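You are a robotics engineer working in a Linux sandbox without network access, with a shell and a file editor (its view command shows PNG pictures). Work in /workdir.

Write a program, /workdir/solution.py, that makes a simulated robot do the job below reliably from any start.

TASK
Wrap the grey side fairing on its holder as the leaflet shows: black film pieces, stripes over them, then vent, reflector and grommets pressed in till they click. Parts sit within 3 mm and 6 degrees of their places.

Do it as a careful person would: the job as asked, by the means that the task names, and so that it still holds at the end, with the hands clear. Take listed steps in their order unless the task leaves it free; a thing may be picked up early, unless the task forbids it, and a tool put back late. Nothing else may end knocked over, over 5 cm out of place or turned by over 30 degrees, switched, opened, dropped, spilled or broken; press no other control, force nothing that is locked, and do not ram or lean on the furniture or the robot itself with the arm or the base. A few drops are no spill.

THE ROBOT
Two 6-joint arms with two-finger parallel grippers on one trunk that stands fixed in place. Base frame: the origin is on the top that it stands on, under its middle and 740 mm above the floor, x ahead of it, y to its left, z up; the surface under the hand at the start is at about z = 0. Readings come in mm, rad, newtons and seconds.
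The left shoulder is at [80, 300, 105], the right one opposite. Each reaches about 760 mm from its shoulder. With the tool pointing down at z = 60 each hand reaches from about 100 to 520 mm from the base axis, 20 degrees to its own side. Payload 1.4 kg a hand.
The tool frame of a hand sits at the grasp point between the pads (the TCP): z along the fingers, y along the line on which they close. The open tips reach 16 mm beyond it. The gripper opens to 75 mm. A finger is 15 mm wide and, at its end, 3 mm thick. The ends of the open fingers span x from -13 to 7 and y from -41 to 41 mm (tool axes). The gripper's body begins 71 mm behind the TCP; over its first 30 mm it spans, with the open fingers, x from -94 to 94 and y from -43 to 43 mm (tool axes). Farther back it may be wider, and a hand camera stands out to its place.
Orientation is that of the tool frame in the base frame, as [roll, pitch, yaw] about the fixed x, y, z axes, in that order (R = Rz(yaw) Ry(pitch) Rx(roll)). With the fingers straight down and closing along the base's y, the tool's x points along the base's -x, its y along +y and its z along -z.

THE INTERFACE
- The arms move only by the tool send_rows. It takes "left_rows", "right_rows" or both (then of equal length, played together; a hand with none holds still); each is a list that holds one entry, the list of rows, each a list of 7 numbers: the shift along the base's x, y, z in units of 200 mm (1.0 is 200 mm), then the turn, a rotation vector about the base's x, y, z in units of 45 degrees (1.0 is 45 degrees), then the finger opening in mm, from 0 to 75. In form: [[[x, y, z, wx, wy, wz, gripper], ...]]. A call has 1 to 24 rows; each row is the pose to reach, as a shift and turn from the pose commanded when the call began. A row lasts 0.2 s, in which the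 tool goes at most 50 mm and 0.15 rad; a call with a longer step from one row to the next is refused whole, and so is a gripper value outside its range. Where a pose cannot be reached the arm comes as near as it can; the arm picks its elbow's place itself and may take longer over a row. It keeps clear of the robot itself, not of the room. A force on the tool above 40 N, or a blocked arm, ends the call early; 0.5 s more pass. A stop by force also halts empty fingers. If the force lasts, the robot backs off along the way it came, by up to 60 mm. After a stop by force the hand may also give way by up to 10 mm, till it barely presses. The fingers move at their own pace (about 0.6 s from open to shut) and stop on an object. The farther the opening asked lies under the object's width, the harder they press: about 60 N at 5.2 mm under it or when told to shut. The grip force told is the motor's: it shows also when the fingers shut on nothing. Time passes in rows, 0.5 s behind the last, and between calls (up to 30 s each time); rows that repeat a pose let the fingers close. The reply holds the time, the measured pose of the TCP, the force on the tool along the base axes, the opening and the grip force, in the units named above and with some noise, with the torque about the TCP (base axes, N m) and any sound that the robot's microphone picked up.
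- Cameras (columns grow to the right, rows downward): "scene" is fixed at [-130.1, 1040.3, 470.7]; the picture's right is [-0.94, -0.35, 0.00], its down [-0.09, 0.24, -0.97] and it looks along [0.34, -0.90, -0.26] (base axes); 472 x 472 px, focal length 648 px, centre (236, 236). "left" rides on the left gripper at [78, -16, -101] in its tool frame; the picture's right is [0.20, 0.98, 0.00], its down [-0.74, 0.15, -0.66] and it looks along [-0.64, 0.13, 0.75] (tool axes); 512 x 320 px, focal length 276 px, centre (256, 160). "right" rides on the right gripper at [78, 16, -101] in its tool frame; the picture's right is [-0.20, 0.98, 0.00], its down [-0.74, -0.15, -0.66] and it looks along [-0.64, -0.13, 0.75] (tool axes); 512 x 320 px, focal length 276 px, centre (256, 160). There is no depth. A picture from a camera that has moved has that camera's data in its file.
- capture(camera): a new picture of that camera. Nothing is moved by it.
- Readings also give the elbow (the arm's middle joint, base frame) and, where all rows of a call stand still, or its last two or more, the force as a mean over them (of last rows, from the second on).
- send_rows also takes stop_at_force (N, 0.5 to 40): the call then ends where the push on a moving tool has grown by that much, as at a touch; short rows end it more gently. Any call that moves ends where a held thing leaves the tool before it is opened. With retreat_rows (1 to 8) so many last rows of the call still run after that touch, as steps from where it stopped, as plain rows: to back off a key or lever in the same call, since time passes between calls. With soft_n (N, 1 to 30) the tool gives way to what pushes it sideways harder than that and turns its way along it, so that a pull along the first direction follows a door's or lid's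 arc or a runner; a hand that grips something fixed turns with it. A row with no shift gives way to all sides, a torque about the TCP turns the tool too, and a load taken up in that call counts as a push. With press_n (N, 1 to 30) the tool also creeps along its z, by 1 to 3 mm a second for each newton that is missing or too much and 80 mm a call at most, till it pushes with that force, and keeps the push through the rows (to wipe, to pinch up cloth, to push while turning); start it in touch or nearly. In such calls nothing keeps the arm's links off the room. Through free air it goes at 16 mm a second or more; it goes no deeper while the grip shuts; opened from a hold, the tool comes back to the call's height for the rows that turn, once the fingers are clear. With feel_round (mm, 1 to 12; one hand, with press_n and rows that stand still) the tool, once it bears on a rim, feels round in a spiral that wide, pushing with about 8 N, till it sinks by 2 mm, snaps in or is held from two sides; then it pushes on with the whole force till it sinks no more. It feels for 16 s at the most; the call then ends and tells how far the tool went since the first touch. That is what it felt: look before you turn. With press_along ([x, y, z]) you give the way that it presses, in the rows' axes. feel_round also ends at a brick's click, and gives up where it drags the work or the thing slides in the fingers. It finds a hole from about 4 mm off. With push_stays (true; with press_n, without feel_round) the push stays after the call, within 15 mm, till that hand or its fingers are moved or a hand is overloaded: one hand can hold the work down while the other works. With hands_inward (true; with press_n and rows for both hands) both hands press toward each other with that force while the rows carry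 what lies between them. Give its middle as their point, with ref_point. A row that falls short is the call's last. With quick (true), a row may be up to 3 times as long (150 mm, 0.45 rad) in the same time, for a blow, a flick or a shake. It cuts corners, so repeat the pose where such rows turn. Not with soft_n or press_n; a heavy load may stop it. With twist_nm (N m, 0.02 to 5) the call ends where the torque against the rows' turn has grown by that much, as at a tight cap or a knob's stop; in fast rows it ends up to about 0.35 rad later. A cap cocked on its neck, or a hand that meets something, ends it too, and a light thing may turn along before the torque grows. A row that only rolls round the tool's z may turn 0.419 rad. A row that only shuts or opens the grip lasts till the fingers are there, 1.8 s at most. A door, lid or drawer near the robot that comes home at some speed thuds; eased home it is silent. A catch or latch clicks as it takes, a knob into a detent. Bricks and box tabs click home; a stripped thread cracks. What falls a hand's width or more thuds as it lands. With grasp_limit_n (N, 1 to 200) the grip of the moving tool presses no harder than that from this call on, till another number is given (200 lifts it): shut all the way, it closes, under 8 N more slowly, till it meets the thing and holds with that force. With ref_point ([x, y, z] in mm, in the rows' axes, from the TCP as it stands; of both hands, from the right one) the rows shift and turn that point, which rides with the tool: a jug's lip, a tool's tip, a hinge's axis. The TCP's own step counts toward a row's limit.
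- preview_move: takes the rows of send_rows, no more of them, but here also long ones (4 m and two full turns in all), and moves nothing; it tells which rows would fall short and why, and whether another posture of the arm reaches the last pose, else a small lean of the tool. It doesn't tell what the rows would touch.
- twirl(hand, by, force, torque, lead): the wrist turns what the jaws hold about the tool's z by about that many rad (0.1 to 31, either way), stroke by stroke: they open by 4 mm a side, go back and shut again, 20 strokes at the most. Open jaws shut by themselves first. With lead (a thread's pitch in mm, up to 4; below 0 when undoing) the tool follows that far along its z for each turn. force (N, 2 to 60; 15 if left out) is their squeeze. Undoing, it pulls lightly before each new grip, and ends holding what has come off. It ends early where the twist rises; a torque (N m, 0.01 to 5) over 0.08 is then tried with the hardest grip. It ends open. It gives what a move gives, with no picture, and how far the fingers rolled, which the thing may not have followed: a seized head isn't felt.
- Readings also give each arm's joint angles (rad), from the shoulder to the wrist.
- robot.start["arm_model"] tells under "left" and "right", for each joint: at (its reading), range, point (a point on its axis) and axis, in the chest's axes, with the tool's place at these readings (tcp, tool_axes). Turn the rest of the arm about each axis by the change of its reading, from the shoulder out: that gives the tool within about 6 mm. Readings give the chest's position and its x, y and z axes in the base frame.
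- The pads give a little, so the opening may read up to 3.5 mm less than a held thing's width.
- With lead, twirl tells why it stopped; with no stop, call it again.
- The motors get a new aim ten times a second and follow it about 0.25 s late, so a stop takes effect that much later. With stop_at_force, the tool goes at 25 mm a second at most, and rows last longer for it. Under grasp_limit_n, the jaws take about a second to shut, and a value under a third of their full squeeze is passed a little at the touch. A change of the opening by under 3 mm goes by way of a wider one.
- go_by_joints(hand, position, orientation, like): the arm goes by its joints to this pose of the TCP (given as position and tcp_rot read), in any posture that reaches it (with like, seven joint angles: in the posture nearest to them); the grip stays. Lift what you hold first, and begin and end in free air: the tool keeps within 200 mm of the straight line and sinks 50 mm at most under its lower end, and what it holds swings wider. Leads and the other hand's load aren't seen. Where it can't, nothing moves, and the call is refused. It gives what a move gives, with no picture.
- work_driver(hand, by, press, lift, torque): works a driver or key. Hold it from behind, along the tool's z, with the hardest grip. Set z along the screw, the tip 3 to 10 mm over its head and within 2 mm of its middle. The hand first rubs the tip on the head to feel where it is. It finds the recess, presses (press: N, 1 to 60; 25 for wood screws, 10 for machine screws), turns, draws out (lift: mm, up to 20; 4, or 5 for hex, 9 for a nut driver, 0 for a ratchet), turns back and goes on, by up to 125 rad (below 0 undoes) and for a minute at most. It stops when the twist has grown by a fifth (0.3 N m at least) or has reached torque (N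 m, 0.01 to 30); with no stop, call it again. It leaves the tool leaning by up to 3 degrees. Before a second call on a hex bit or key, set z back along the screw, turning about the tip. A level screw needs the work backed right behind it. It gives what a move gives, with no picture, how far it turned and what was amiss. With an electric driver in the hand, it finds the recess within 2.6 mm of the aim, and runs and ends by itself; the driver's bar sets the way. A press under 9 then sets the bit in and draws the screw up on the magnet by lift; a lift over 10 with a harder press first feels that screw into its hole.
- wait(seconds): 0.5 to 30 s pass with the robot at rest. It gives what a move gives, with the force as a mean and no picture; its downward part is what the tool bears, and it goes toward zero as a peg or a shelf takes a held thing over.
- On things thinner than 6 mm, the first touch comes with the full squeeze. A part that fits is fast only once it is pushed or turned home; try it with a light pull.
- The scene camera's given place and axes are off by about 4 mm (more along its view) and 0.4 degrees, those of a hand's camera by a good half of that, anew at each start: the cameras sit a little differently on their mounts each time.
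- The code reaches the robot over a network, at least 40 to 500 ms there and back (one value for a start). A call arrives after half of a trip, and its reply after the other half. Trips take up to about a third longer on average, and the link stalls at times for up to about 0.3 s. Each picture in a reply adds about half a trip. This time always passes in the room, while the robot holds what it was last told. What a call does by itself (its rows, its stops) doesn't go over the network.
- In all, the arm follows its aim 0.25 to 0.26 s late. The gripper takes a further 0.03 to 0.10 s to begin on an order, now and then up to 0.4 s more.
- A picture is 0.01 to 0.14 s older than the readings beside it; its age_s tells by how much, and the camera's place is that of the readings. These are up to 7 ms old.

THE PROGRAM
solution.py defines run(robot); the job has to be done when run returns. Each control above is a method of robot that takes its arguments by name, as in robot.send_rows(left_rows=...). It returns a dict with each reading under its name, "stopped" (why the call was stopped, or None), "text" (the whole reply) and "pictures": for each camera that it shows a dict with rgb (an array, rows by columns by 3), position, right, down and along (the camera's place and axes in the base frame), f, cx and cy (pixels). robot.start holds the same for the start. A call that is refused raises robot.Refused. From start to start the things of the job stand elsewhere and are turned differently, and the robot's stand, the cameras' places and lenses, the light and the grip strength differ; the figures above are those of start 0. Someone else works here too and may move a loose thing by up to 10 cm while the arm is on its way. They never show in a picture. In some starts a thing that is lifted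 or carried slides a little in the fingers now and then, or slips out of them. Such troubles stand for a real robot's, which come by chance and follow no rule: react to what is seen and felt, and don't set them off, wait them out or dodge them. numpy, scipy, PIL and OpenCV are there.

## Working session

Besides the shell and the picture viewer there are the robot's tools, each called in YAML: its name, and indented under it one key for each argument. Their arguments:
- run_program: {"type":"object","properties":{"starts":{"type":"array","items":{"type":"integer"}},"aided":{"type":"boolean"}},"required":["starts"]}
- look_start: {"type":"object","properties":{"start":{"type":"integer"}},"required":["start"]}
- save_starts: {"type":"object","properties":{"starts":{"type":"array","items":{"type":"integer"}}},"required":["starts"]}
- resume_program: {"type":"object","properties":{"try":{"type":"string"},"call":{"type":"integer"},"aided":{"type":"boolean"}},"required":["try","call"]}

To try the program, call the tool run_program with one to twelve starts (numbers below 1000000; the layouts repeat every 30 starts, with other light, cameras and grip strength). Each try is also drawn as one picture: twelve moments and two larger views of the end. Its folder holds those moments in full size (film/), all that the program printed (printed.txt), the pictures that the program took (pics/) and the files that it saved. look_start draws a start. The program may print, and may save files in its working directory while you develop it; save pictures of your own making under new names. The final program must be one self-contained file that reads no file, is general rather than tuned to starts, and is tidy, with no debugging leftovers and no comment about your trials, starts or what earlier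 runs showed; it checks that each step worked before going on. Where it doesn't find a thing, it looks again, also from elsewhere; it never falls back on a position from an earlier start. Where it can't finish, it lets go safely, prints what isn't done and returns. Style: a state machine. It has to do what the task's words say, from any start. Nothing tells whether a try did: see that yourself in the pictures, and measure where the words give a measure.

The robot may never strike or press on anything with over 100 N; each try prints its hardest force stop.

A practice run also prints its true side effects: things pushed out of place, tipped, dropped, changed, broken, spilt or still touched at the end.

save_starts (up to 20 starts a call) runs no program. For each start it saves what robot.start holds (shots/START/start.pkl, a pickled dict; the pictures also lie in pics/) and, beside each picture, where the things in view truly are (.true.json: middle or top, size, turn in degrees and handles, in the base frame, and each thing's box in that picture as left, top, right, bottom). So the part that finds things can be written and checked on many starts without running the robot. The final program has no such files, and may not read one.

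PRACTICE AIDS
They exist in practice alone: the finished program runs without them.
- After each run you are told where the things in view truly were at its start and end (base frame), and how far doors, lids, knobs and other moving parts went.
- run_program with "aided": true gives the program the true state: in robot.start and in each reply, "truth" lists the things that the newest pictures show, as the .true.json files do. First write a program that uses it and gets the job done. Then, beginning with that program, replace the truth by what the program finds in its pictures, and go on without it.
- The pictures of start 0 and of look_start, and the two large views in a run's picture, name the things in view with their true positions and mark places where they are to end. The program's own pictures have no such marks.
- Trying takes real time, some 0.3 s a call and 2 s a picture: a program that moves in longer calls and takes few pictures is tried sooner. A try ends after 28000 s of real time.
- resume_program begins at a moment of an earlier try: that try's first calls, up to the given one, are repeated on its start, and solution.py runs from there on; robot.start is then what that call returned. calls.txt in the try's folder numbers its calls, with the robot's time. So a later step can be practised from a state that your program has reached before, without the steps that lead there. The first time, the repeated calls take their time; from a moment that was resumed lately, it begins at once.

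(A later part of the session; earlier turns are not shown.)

View /workdir/v/m.png

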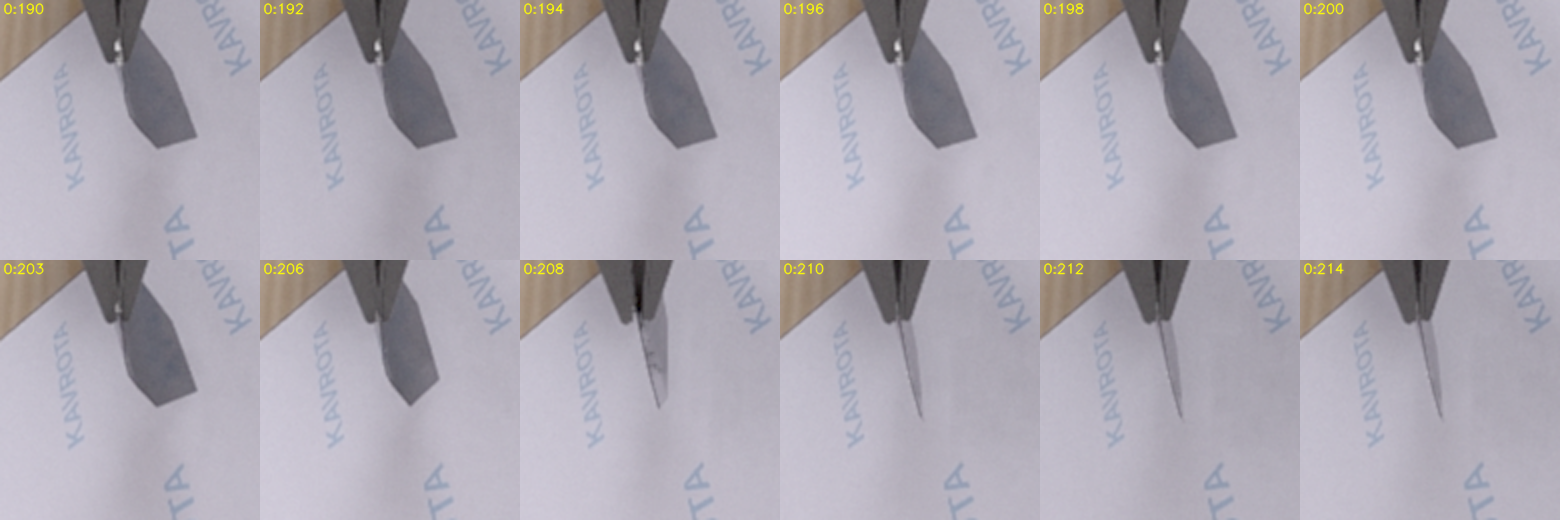

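```bash
cd /workdir; wc -l src/*.py; cat src/h_film.py
```

```text
   146 src/a_head.py
    94 src/b_arm.py
   244 src/c_see.py
   196 src/d_things.py
   448 src/e_robot.py
   199 src/f_find.py
   108 src/g_cell.py
   352 src/h_film.py
   340 src/i_part.py
    34 src/j_job.py
  2161 total
# ------------------------------------------------------------------------------ sticking films

PITCHES, ROLLS = grid(deg(np.arange(15, 71, 5)), deg([0, -14, 14]))
PINCH_OPENING = 44
# The open fingers reach this far beyond the pinch, and lift the tab as they draw back and shut.
SCOOP = 12
# A film is peeled along this slope (ahead and up, for each mm of its length).
PEEL = vec(0.66, 0, 0.94)
ROCKING = deg([7, -7, 9, -9, 12, -12, 14, -14])
# The stations of the holding hand.
PINCHING, STARTED, PEELED, RAISED, HANGING, TRAILING, RESTING = range(7)
# The tab's heights at the last three, as shares of the way from resting to hanging free.
SHARES = (1, 0.5, 0)
# A film whose far end rests at this slope still slides; once it lies flat its glue clings.
RESTING_SLOPE = deg(11)
PRESS = 6


def pinch_poses(side, skew, pitches, rolls):
    """The tool on a tab, in the film's axes: its pads slope down toward the film by the pitch."""
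    return turn(X, rolls) @ turn(Y, pitches) @ turn(Z, skew) @ frame(np.zeros(3), side * Y, X)


def scooping(side, skew):
    """From the pinch to where the open fingers begin to shut, in the tool's frame."""
    return shift(SCOOP * vec(-side * np.sin(skew), 0, np.cos(skew)))


def cheapest_chain(costs, change):
    """Picks a column in each row of costs; change[i, j] is the price of going from column i to j."""
    total, choices = costs[0], []
    for row in costs[1:]:
        options = total[:, None] + change
        choices.append(options.argmin(0))
        total = options.min(0) + row
    chain = [total.argmin()]
    for choice in reversed(choices):
        chain.append(choice[chain[-1]])
    return total.min(), chain[::-1]


class FilmWork:
    """The states that take one film from its liner to the fairing. Each returns the next state.

    One arm holds the film's tab. The other, the helper, watches it land and pins it down.
    """

    def __init__(self, cell, film):
        self.cell, self.film, self.name = cell, film, film.name
        self.holder = cell.arms[film.hand]
        self.helper = self.holder.other
        self.side = self.skew = self.pitches = self.rolls = None
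        self.offset, self.share, self.looks = np.zeros(3), 1, 0
        self.fairing = self.shape = self.waiting = None

    def begin(self):
        return self.approach

    @property
    def target(self):
        return self.cell.fairing @ self.film.target

    @property
    def lying(self):
        """The film's pose on the fairing, as last seen."""
        x, y, heading = self.shape[:3]
        return self.film.target @ shift([x, y, 0]) @ turn(Z, heading)

    # Planning.

    def natural(self, pitch, share):
        """The shape that the film should have at that height. Its far end trails in from beyond its place."""
        film = self.film
        height = np.interp(share, (0, 1), (film.height_for(pitch, RESTING_SLOPE), film.line(film.droop(pitch))[-1, 1]))
        return np.r_[(4 + 0.08 * film.free) * share, 0, 0, 0, film.droop(pitch, height)]

    def stations(self, pitches):
        """The hold on the film at each station, for each pitch."""
        film = self.film
        tab = self.cell.blocks[film.hand] @ film.on_liner @ shift(film.hold)
        pinch = tab @ shift(film.hinge * ((1 - np.cos(pitches))[..., None] * X + np.sin(pitches)[..., None] * Z))
        peel = [tab @ shift(way) for way in (34 * PEEL, (film.free + 12) * PEEL, (film.free + 12) * PEEL + 16 * Z)]
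        lay = [self.target @ shift([film.bent(self.natural(pitch, share), film.hold) + 16 * Z * (share == 1)
                                    for pitch in pitches]) for share in SHARES]
        return np.array(np.broadcast_arrays(pinch, *peel, *lay))

    def drawn_back(self, tools, pitches):
        """Where the holder goes when it has let go: back along the tab."""
        return shift(apply(turn(Y, pitches), -26 * X) @ self.target[:3, :3].T) @ tools

    def plan(self):
        """Chooses how the tab is pinched, and how the fingers lean at each station."""
        arm = self.holder
        liking = abs(PITCHES - deg(37)) / deg([10, 100, 100, 100, 60, 40, min(self.film.free / 6, 15)])[:, None]
        liking[PINCHING] += np.where(PITCHES < deg(24), np.inf, np.maximum(PITCHES - deg(45), 0) / deg(2))
        liking += np.where(ROLLS != 0, vec(2.5, 2, 0.7, 0.2, 0.7, 3, np.inf)[:, None], 0)
        change = 2 * (PITCHES[:, None] - PITCHES) ** 2 + 2 * (ROLLS[:, None] - ROLLS) ** 2
        stations = self.stations(PITCHES)
        best = (1e9, None)
        for skew, side in itertools.product(deg(sorted(range(-60, 61, 10), key=abs)), (1, -1)):
            price = (skew / deg(25)) ** 2
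            if price > best[0]:
                break
            tools = stations @ pinch_poses(side, skew, PITCHES, ROLLS)
            costs = liking + arm.strain(tools.reshape(-1, 4, 4), SHUT).reshape(liking.shape)
            for away in (scooping(side, skew), shift(-30 * Z)):
                costs[PINCHING] += arm.strain(tools[PINCHING] @ away, PINCH_OPENING)
            costs[RESTING] += arm.strain(self.drawn_back(tools[RESTING], PITCHES), AJAR)
            for angle in ROCKING[2:4] if self.film.broad else ():
                rocked = stations[PINCHING] @ shift(10 * Z) @ pinch_poses(side, skew, PITCHES, ROLLS + angle)
                costs[PINCHING] += np.minimum(arm.strain(rocked, SHUT), 8) / 2
            cost, chain = cheapest_chain(costs, change)
            if cost + price < best[0]:
                best = cost + price, (side, skew, PITCHES[chain], ROLLS[chain])
        if best[1] is None:
            raise Trouble(f'the {arm.hand} arm cannot bring the {self.name} to its place')
        self.side, self.skew, self.pitches, self.rolls = best[1]

    def tools(self):
        holds = self.stations(self.pitches).diagonal().transpose(2, 0, 1)
        return holds @ pinch_poses(self.side, self.skew, self.pitches, self.rolls)

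    def attitude(self, share):
        return [np.interp(share, SHARES[::-1], angles[:RAISED:-1]) for angles in (self.pitches, self.rolls)]

    def expected(self, share):
        return self.natural(self.attitude(share)[0], share)

    def over_facet(self, share, up=0):
        """The holder's tool pose at that height over the facet, with all that has been corrected."""
        hold = self.film.bent(self.expected(share), self.film.hold)
        return self.target @ shift(hold + self.offset + up * Z) @ pinch_poses(self.side, self.skew, *self.attitude(share))

    # Taking the film.

    def see_block(self, spread):
        """Brings the block's pose up to date with the holder's camera; tells whether it was found."""
        arm, cell = self.holder, self.cell
        fit = fit_block(arm.snap(), cell.blocks[arm.hand], cell.films_on(arm.hand), spread)
        if fit is not None:
            cell.set_block(arm.hand, fit.pose)
        return fit is not None

    def approach(self):
        """Brings the open fingers before the tab, and makes sure where it is."""
        self.cell.park(self.helper)
        for _ in range(3):
            self.plan()
            self.holder.travel(self.tools()[PINCHING] @ shift(-30 * Z), PINCH_OPENING, rest=2)
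            if self.see_block(2 * NEARLY_KNOWN):
                return self.pinch
            self.cell.find_block(self.holder)
        raise Trouble(f'the {self.name} is not to be seen on its liner')

    def pinch(self):
        arm = self.holder
        arm.glide(self.tools()[PINCHING] @ shift(-22 * Z), self.tools()[PINCHING], pace=8, rest=2)
        self.see_block(NEARLY_KNOWN)
        pinch = self.tools()[PINCHING]
        deep = pinch @ scooping(self.side, self.skew)
        arm.glide(deep, pace=5, rest=2)
        arm.play(arm.solve(between(deep, pinch, np.arange(1, 11) / 10)), 4, gradually=True)
        arm.settle(pinch, 1.2, 2)
        arm.set_grip(SHUT)
        return self.peel

    def rock_loose(self, tool):
        """Rocks the tab from side to side under a light pull, for a harder one would tip the block."""
        arm, block = self.holder, self.cell.blocks[self.holder.hand]
        pivot = frame(place(tool), block[:3, 0], Z)
        for angle in ROCKING:
            rocked = pivot @ turn(X, angle) @ inv(pivot) @ tool
            if np.isfinite(arm.strain(rocked[None], SHUT)[0]):
                arm.follow(arm.solve(rocked[None]), pace=10, rest=1, in_air=False)
                if norm(arm.lag()) < 3:
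                    return True
        return False

    def peel(self):
        """Lifts the plate behind the tab straight up first, for pushed along itself it would jam."""
        arm, tools = self.holder, self.tools()
        upward = shift(self.cell.blocks[arm.hand][:3, :3] @ vec(4, 0, 11))
        way = line_through([tools[PINCHING], upward @ tools[PINCHING], *tools[STARTED:RAISED + 1]])
        rocked = False
        for part in np.split(way, [3, 5, 7, 9, 12]):
            arm.follow(arm.solve(part), pace=6 if len(part) <= 3 else 10, in_air=False)
            if norm(arm.lag()) > 5.5 and np.isfinite(arm.strain(part[-1:], SHUT)[0]):
                rocked = True
                if not self.rock_loose(part[-1]) and norm(arm.lag()) > 16:
                    arm.glide(tools[PINCHING], pace=4, in_air=False)
                    raise Trouble(f'the {self.name} does not come off its liner')
        if rocked or self.film.broad:
            # A broad film comes off with a bend at the fingertips, and straightens when they ease.
            arm.set_grip(3)
            arm.set_grip(SHUT)
        view = arm.snap()
        points = apply(self.cell.blocks[arm.hand] @ self.film.on_liner, self.film.spots(5, 4))
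        points = points[view.shows(points)]
        if len(points) > 5 and (whiteness(*view.colours(view.project(points))) > 0).mean() < 0.15:
            raise Trouble(f'the {self.name} is still on its liner')
        return self.carry

    def carry(self):
        arm, (pitch, roll) = self.holder, (self.pitches[RAISED], self.rolls[RAISED])
        ahead, down = self.film.line(self.film.droop(pitch)).T
        hanging = apply(inv(pinch_poses(self.side, self.skew, pitch, roll)), np.c_[ahead, 0 * ahead, -down])
        with arm.carrying(hanging, 8):
            arm.travel(self.over_facet(1, 16), pace=25, rest=4)
        self.cell.sight_fairing(arm, self.bare(arm.snap(), self.expected(1), 16))
        return self.land

    # Putting it in its place.

    def bare(self, view, shape, up=0):
        """The view without what the film covers when it has that shape."""
        return view.without(apply(self.target, self.film.bent(shape, self.film.plates()) + up * Z), 6)

    def measure(self, view, expected):
        """Sees which shape the film has on the fairing; tells whether it was found."""
        film, cell = self.film, self.cell
        fit = fit_fairing(self.bare(view, expected), self.fairing, cell.done, 2 * NEARLY_KNOWN, (7, 5, 3, 2, 2))
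        if fit is not None:
            self.fairing = fit.pose
        elif self.fairing is cell.fairing:
            return False
        shape = fit_film(view, film, self.fairing @ film.target, expected)
        if shape is not None:
            self.shape = shape
        return shape is not None

    def watch(self, arm, *shapes):
        """Finds a place from where an arm's camera sees the film in these shapes, and measures the first."""
        film, target = self.film, self.target
        outline = Edges.polygon(film.outline, film.kind, 10).points
        points = np.vstack([apply(target, film.bent(shape, outline[outline[:, 0] > film.held + 6]) + 2 * Z)
                            for shape in shapes])
        for aside in (0.15 * X, 0.6 * X, -0.3 * X, 0.15 * X - 0.5 * target[:3, 0]):
            view = arm.look_at(points, 200, aside - 0.45 * target[:3, 0] - target[:3, 2])
            self.fairing = self.cell.fairing
            if view is not None and self.measure(view, shapes[0]):
                return
        raise Trouble(f'the {self.name} is not to be seen on the fairing')

    def land(self):
        """Trails the film's far end onto the fairing."""
        self.share, self.looks, self.shape = 0.35, 0, None
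        way = [self.over_facet(1, 16), *map(self.over_facet, (1, 0.9, 0.75, 0.55, self.share))]
        self.holder.claim = list(self.holder.solve(np.array([way[0], self.over_facet(0)])))
        self.holder.glide(*way, pace=8, rest=2, in_air=False)
        return self.steer

    def steer(self):
        """Slides the film's far end about until the helper sees that the film will lie in its place."""
        film, expected = self.film, self.expected(self.share)
        if self.shape is None or not self.measure(self.helper.snap(), expected):
            self.watch(self.helper, expected, self.expected(0))
        astray, heading = self.shape[:2] - expected[:2], self.shape[2]
        if self.share == 0 and max(norm(astray), abs(heading) / deg(1.6)) < 0.7 + 0.06 * self.looks:
            return self.pin
        self.looks += 1
        if self.looks > 30:
            raise Trouble(f'the {self.name} will not go to its place')
        self.offset[:2] -= astray * (1 if norm(astray) > 4 or self.share else 0.55)
        if abs(heading) > deg(0.9):
            self.turn_hand(-heading, expected)
        if norm(astray) < 4 and abs(heading) < deg(3):
            self.share = 0
        self.holder.glide(self.over_facet(self.share), pace=5, rest=2, in_air=False)
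        return self.steer

    def turn_hand(self, angle, shape):
        """Turns the film about its middle, as far as the holder's joints let it."""
        skew, offset, pitch = self.skew, self.offset, shape[4]
        ahead, down = self.film.line(shape[4:])[-1]
        for part in (0.85, 0.4, 0):
            self.skew = skew + part * angle / np.cos(pitch)
            self.offset = offset - part * angle * (ahead + down * np.tan(pitch) - self.film.length / 2) * Y
            if joint_room(self.holder.solve(np.array([self.over_facet(self.share), self.over_facet(0)]))).min() > 0.02:
                break

    # Sticking it down.

    def fingertips_on(self, arm, spots):
        """Free tool poses that set the shut fingertips on these spots of the film, or None."""
        lying = self.cell.fairing @ self.lying
        return arm.fingertips_on(apply(lying, spots), lying[:3, 2])

    def dab(self, arm, tools):
        """Presses the film down at each of the tool poses, and stays pressing at the last."""
        normal = self.target[:3, 2]
        arm.travel(hovering(tools[0], normal), SHUT)
        arm.glide(shift(9 * normal) @ tools[0], pace=8, rest=1)
        arm.settle(shift(8 * normal) @ tools[0], 1.3, 3)
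        pecks = arm.pecks(tools, normal, PRESS)
        for _ in range(len(pecks) + 2):
            some, last = pecks[:3], len(pecks) <= 3
            if arm.play(some.reshape(-1, 6)[:-2 if last else None], in_air=False):
                if last and -arm.lag() @ normal > 3:
                    return
                pecks = pecks[-1:] if last else pecks[3:]
        raise Trouble(f'the {self.name} was not pressed down')

    def lift_off(self, arm, tool):
        normal = self.target[:3, 2]
        arm.glide(tool, shift(6 * normal) @ tool, hovering(tool, normal), pace=10, rest=1)

    def pin(self):
        """The helper presses the film's far end down, and stays there while the holder lets go."""
        film, holder = self.film, self.holder
        away = self.drawn_back(self.over_facet(0), self.pitches[RESTING])
        holder.claim = [holder.solve(away)]
        x = film.length / 2 - 9
        tools = self.fingertips_on(self.helper, vec(x, np.mean(film.span(x)), 0)[None])
        if tools is None:
            raise Trouble(f'the {self.helper.hand} arm cannot reach the {self.name}')
        self.dab(self.helper, tools)
        self.let_go(away)
        holder.claim = []
        self.lift_off(self.helper, tools[-1])
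        self.waiting = [film.spots(SPACING, 4.5)[::-1]]
        return self.smooth

    def let_go(self, away):
        self.holder.set_grip(AJAR)
        self.holder.glide(away, pace=6, in_air=False)

    def smooth(self):
        """Presses the film down, from its far end to its tab, as much of it as one arm reaches."""
        spots = self.waiting[0]
        for arm in (self.helper, self.holder):
            self.cell.park(arm.other)
            tools = self.fingertips_on(arm, spots)
            if tools is not None:
                self.dab(arm, tools)
                self.lift_off(arm, tools[-1])
                del self.waiting[0]
                return self.smooth if self.waiting else self.check
        if len(spots) < 2:
            raise Trouble(f'neither arm can press the {self.name} down')
        self.waiting[:1] = np.array_split(spots, 2)
        return self.smooth

    def check(self):
        self.cell.park(self.holder)
        self.watch(self.helper, 0 * self.shape)
        self.cell.done[self.name] = self.lying
        return None


SPACING = 12
```

```bash
cd /workdir; cat src/d_things.py; cat src/a_head.py
```

```text
# ---------------------------------------------------------------------- shapes of the things

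# The fairing's frame: x from nose to tail, y away from the robot, z up from the bench.
TOP = np.array([(-58.6, -13.9, 42), (43.2, -13.9, 42), (43.2, 19.8, 42), (-58.6, 19.8, 42)])
RIM = np.array([(-136.2, 9.4, 25.0), (-95.9, -38.0, 33.8), (-86.4, -49.3, 30.0), (39.6, -57.1, 27.3),
                (74.8, -39.0, 33.5), (105.5, -23.2, 25.2), (95.2, 42.8, 28.0), (77.1, 45.2, 32.9),
                (-40.5, 61.1, 27.2), (-85.9, 36.5, 36.0)])
FOOT = RIM[[0, 2, 3, 5, 6, 8]] * (1, 1, 0) + (0, 0, 13)
FACETS = {'near': np.vstack([TOP[0], RIM[1:5], TOP[1]]), 'tail': np.vstack([TOP[1], RIM[4:8], TOP[2]]),
          'far': np.vstack([TOP[2], RIM[7:], TOP[3]]), 'nose': np.vstack([TOP[3], RIM[9], RIM[:2], TOP[0]])}
SLOT = np.array([(-50.4, -3.2, 42), (7.5, -7.2, 42), (7.5, 12.7, 42), (-50.4, 8.7, 42)])
REFLECTOR_HOLE = vec(27.35, 2.77, 42)
LUG_HOLES = np.array([(29.4, 68.3, 24.1), (122.05, 10.5, 24.1), (-52.4, -68.0, 24.1)])
TRAY = np.array([(-1, -1, 0), (1, -1, 0), (1, 1, 0), (-1, 1, 0)]) * (148, 94, 0) + (0, 0, 20)


def plane_through(polygon):
    normal = unit(np.cross(polygon, np.roll(polygon, -1, 0)).sum(0))
    return np.r_[normal, normal @ polygon.mean(0)]


def wall(a, b):
    normal = unit(np.cross(b - a, Z))
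    return np.r_[normal, normal @ a]


def inset(polygon, margin):
    walls = np.array([wall(a, b) for a, b in sides(polygon)])
    return np.array([np.r_[np.linalg.solve([u[:2], v[:2]], [u[3] - margin, v[3] - margin]), 0]
                     for u, v in zip(np.roll(walls, 1, 0), walls)])


FAIRING = Solid([plane_through(face) for face in (TOP, *FACETS.values())] + [wall(a, b) for a, b in sides(FOOT)])


# A film that juts out this far begins to hang down.
BENDING_LENGTH = 48


class Film:
    """A film piece. Its frame lies in its middle, with x pointing away from the tab.

    target is its place on the fairing and on_liner its place on its hand's liner block. It bends
    like a chain of plates. The fingertips reach to x = held on the first plate, hinge before its end.
    A shape of the film is its shift (x, y) and heading from the target, its sideways lean, and
    the slopes of its plates.
    """

    def __init__(self, name, hand, facet, lane, kind=DARK_GREY, stripe=None):
        self.name, self.hand, self.facet, self.kind = name, hand, facet, kind
        plane = plane_through(FACETS[facet])
        self.target = frame(FACETS[facet].mean(0), SIDE[hand] * X, plane[:3])
        if stripe is None:
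            outline = inset(apply(inv(self.target), FACETS[facet]) * (1, 1, 0), 1.5)
            middle = (outline.min(0) + outline.max(0)) / 2
            self.outline, self.target = outline - middle, self.target @ shift(middle)
        else:
            x, y, length, slant = stripe
            self.target[:3, 3] = x, y, (plane[3] - plane[:2] @ (x, y)) / plane[2]
            self.outline = np.array([(u * (length - abs(slant)) / 2 + v * slant / 2, 6 * v, 0)
                                     for u, v in ((-1, -1), (1, -1), (1, 1), (-1, 1))])
        self.length = np.ptp(self.outline[:, 0])
        self.on_liner = shift([self.length / 2 - 108, lane, 70.5])
        self.broad = np.ptp(self.outline[:, 1]) > 55
        self.joints = np.linspace(-0.5, 0.5, round(self.length / 23.5) + 1) * self.length
        self.held = min(self.joints[1] - 7, self.joints[0] + 14)
        self.hinge, self.free = self.joints[1] - self.held, self.length / 2 - self.held
        low, high = self.span(self.held - 4)
        leeway = max((high - low) / 2 - 12, 0)
        foremost = self.outline[self.outline[:, 0].argmin(), 1]
        self.hold = vec(self.held, np.clip(foremost, (low + high) / 2 - leeway, (low + high) / 2 + leeway), 0)

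    def span(self, x):
        """From where to where in y the film reaches at x."""
        ys = [a[1] + (b[1] - a[1]) * (x - a[0]) / (b[0] - a[0]) for a, b in sides(self.outline)
              if (a[0] <= x) != (b[0] <= x)]
        return min(ys), max(ys)

    def line(self, slopes):
        """How far the end of each plate is ahead of and below the hold."""
        lengths = np.diff(np.r_[self.held, self.joints[1:]])
        return np.cumsum(np.c_[np.cos(slopes), np.sin(slopes)] * lengths[:, None], 0)

    @functools.lru_cache(None)
    def droop(self, pitch, height=np.inf):
        """The plates' slopes when the tab is held at this pitch and height over a surface."""
        link = self.joints[1] - self.joints[0]
        widths, hinges = (vec(*(np.ptp(self.span(x)) for x in self.joints[1:-1] + off)) for off in (link / 2, 0.01))

        def slopes(bends):
            return pitch + np.r_[0, np.cumsum(bends)]

        def energy(bends):
            down = self.line(slopes(bends))[:, 1]
            return ((BENDING_LENGTH / link) ** 3 * hinges @ bends ** 2 - widths @ (down[1:] + down[:-1]) / link
                    + 10 * (np.maximum(down - height, 0) ** 2).sum())

        return slopes(minimize(energy, np.r_[-pitch, np.zeros(len(hinges) - 1)]).x)

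    @functools.lru_cache(None)
    def height_for(self, pitch, slope):
        """How high the tab must be held for the last plate to rest on a surface at this slope."""
        heights = np.linspace(0.2, 1, 17) * self.line(self.droop(pitch))[-1, 1]
        return np.interp(slope, [self.droop(pitch, height)[-1] for height in heights], heights)

    def bent(self, shape, points):
        """Where points of the film are, in the target's frame, when it has that shape."""
        x, y, heading, lean, *slopes = shape
        back, up = (np.interp(points[..., 0], self.joints,
                              np.r_[np.cumsum((np.diff(self.joints) * part(slopes))[::-1])[::-1], 0])
                    for part in (np.cos, np.sin))
        points = np.stack([np.maximum(points[..., 0], self.length / 2) - back, points[..., 1] + lean * up, up], -1)
        return apply(shift([x, y, 0]) @ turn(Z, heading), points)

    def plates(self):
        """Points on the outline of each plate."""
        return np.array([[(x, y, 0) for x in np.linspace(a + 0.1, b - 0.1, 4) for y in self.span(x)]
                         for a, b in zip(self.joints, self.joints[1:])])

    def spots(self, spacing, margin):
        """Points all over the film, row after row from the tab on."""
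        ends = vec(margin - self.length / 2), vec(self.length / 2 - margin)
        points = []
        for k, x in enumerate(ends[0] + np.r_[0, spaced(*ends, spacing)] * (ends[1] - ends[0])):
            low, high = self.span(x)
            half = max((high - low) / 2 - margin, 0)
            ys = (low + high) / 2 + (np.linspace(-half, half, 1 + int(np.ceil(2 * half / spacing))) if half > 3 else 0)
            points += [(x, y, 0) for y in np.atleast_1d(ys)[::(-1) ** k]]
        return np.array(points)


FILMS = [Film('long film', 'right', 'near', 74.2),
         Film('tapered film', 'left', 'far', -74.2),
         Film('pointed film', 'left', 'nose', 8.2),
         Film('short film', 'right', 'tail', -5.9),
         Film('red stripe', 'left', 'far', 84.5, RED, (-5.1, 33.0, 80, -10)),
         Film('teal stripe', 'right', 'near', -84.4, TEAL, (-10.6, -27.15, 102, 10))]

# A liner block's frame: x from the edge with the tabs to the back, z up from the bench.
LINER = np.array([(-1, -1, 0), (1, -1, 0), (1, 1, 0), (-1, 1, 0)]) * (82.3, 102.5, 0) + (0, 0, 70)


def lathe(*rings):
    """The corners of a round convex body with these (radius, z) rings."""
    circle = apply(turn(Z, np.arange(20) * np.pi / 10), X)
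    return np.vstack([radius * circle + z * Z for radius, z in rings])


def slab(*corner_pairs):
    """The corners of a convex body: each (x, y, z) and its mirror image in y."""
    return np.vstack([corner_pairs, np.multiply(corner_pairs, (1, -1, 1))])


class Part:
    """A kind of press-in part. Its frame lies under its head, with the peg along -z.

    The first of its convex pieces is the one that the pads hold, at the height grip_at.
    """

    def __init__(self, name, pieces, places, grip_at, lens=False, bore=0):
        self.name, self.pieces, self.places, self.grip_at = name, pieces, places, grip_at
        self.lens, self.bore = lens, bore
        points = np.vstack(pieces)
        self.low, self.high = points.min(0), points.max(0)
        self.middle, self.radius = (self.low + self.high) / 2, norm(self.high - self.low) / 2
        self.points, self.depth = points, -self.low[2]
        self.round = self.high[0] < 1.2 * self.high[1]
        if self.round:
            tilts = [(heading, tilt, 0) for tilt in range(0, 181, 18)
                     for heading in 360 * spaced([0], [360 * np.sin(deg(tilt))], 18)]
        else:
            tilts = itertools.product(range(0, 360, 10), [0], range(0, 360, 30))
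        self.attitudes = np.array([turn(Z, a) @ turn(Y, b) @ turn(X, c) for a, b, c in deg(list(tilts))])

    def edges(self, view, pose):
        edges = Edges.outline(self.pieces, [DARK] * len(self.pieces), view, pose)
        sight = unit(apply(inv(pose), view.eye))[2]
        if self.lens and sight > 0:
            return Edges.join([edges[edges.points[:, 2] < 6.3], Edges.outline(self.pieces[-1:], [ORANGE], view, pose)])
        if self.bore and abs(sight) > 0.5:
            return Edges.join([edges, Edges.circle((self.high if sight > 0 else self.low) * Z, self.bore, DARK, 10)])
        return edges


LOUVRES = [slab((x - 3, w, 2.1), (x + 3, w, 2.1), (x + 1.4, w, 11.9), (x + 2.1, w, 11.9))
           for x, w in np.linspace((-24.2, 5.6), (23.8, 9.2), 7)]
VENT = Part('vent', [*np.roll(LOUVRES, 4, 0),
    slab((-32.4, 9.6, 0), (-32.4, 9.6, 2.1), (32.4, 13.9, 0), (32.4, 13.9, 2.1)),
    slab((-28, 5.3, 0), (-28, 5.3, -7), (28, 9.3, 0), (28, 9.3, -7))], {'vent': SLOT.mean(0)}, 7)
REFLECTOR = Part('reflector', [lathe((11.9, 0), (11.9, 6.3)), lathe((3, 0), (3, -9)),
                               lathe((11.1, 6.4), (11.1, 9), (9, 11))], {'reflector': REFLECTOR_HOLE}, 3.5, lens=True)
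GROMMET = Part('grommet', [lathe((9.3, 0), (9.3, 8.4), (8, 9.6)), lathe((5.5, 0), (5.5, -6.2), (4.3, -7.4))],
               {f'grommet {k + 1}': hole for k, hole in enumerate(LUG_HOLES)}, 4.5, bore=2.5)
PARTS = [VENT, REFLECTOR, GROMMET]


"""Wraps the grey side fairing: four black films, two stripes, then vent, reflector and grommets.

The job is a state machine (class Job, at the end). Everything is found with the hand cameras by
fitting shape models to edges in the pictures; the fits to the fairing also calibrate the arms.
Lengths are in mm, angles in rad, poses are 4 x 4 matrices in the base frame. A tool pose has
its origin between the fingertips.
"""
import contextlib
import copy
import functools
import itertools

import cv2
import numpy as np
from scipy.optimize import minimize
from scipy.sparse.csgraph import dijkstra
from scipy.spatial.transform import Rotation

# ---------------------------------------------------------------------------------- geometry

X, Y, Z = np.eye(3)
deg = np.radians


def vec(*values):
    return np.array(values, float)


def norm(v):
    return np.linalg.norm(v, axis=-1)


def unit(v):
    return v / np.maximum(norm(v), 1e-9)[..., None]


def shift(p):
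    p = np.asarray(p, float)
    pose = np.tile(np.eye(4), p.shape[:-1] + (1, 1))
    pose[..., :3, 3] = p
    return pose


def turn(axis, angle=1.0):
    """Pose(s) turned by angle about axis; without an angle, axis is a rotation vector."""
    w = np.asarray(angle, float)[..., None] * axis
    pose = shift(np.zeros(w.shape))
    pose[..., :3, :3] = Rotation.from_rotvec(w.reshape(-1, 3)).as_matrix().reshape(w.shape + (3,))
    return pose


def frame(origin, x, z):
    """Pose(s) with this z axis and an x axis as near to x as can be."""
    origin, x, z = np.broadcast_arrays(origin, x, unit(z))
    y = unit(np.cross(z, x))
    pose = shift(origin)
    pose[..., :3, :3] = np.stack([np.cross(y, z), y, z], -1)
    return pose


def place(pose):
    return pose[..., :3, 3]


def rotvec(pose):
    r = pose[..., :3, :3]
    return Rotation.from_matrix(r.reshape(-1, 3, 3)).as_rotvec().reshape(r.shape[:-1])


def inv(pose):
    return np.linalg.inv(pose)


def apply(pose, points):
    """Points, given in the frame of the pose(s), in the frame outside it."""
    moved = points @ np.swapaxes(pose[..., :3, :3], -1, -2)
    return moved + (place(pose) if np.ndim(points) == 1 else place(pose)[..., None, :])


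def nudge(step):
    """The small pose with this shift and rotation vector."""
    return shift(step[..., :3]) @ turn(step[..., 3:])


def step_of(pose):
    return np.concatenate([place(pose), rotvec(pose)], -1)


def spaced(a, b, spacing, least=1):
    """Evenly spaced fractions of the way from a to b, without the start."""
    count = max(least, int(np.ceil(norm(np.subtract(b, a)) / spacing)))
    return np.arange(1, count + 1) / count


def between(a, b, fractions):
    """Poses on the straight way from pose a to pose b."""
    poses = turn(rotvec(b @ inv(a)), fractions) @ a
    poses[..., :3, 3] = place(a) + np.asarray(fractions)[..., None] * (place(b) - place(a))
    return poses


def line_through(poses):
    """Poses close together on the straight lines from the first pose through the others."""
    return np.concatenate([between(a, b, spaced(place(a), place(b), 6, 3)) for a, b in zip(poses, poses[1:])])


def grid(*axes):
    """All combinations of the values, as one flat array for each axis."""
    return [a.ravel() for a in np.meshgrid(*axes, indexing='ij')]


def corners(low, high):
    return np.array(list(itertools.product(*zip(low, high))), float)


def sides(polygon):
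    return zip(polygon, np.roll(polygon, -1, 0))


class Solid:
    """A convex body, given by its planes (outward normal, offset)."""

    def __init__(self, planes):
        self.planes = np.asarray(planes, float)

    @classmethod
    def box(cls, low, high):
        return cls(np.c_[np.vstack([np.eye(3), -np.eye(3)]), np.r_[high, np.negative(low)]])

    def at(self, pose):
        normals = self.planes[:, :3] @ pose[:3, :3].T
        return Solid(np.c_[normals, self.planes[:, 3] + normals @ place(pose)])

    def distance(self, points):
        return (points @ self.planes[:, :3].T - self.planes[:, 3]).max(-1)

    def hides(self, points, eye, slack=0.4):
        """Which points lie behind the body, seen from eye."""
        out = points @ self.planes[:, :3].T - self.planes[:, 3] + slack
        rate = (eye - points) @ self.planes[:, :3].T
        cross = -out / np.where(abs(rate) < 1e-9, 1e-9, rate)
        enter = np.where(rate < 0, cross, 0).max(-1)
        leave = np.where(rate >= 0, cross, 1).min(-1)
        return np.maximum(enter, 0) < np.minimum(leave, 1)
```

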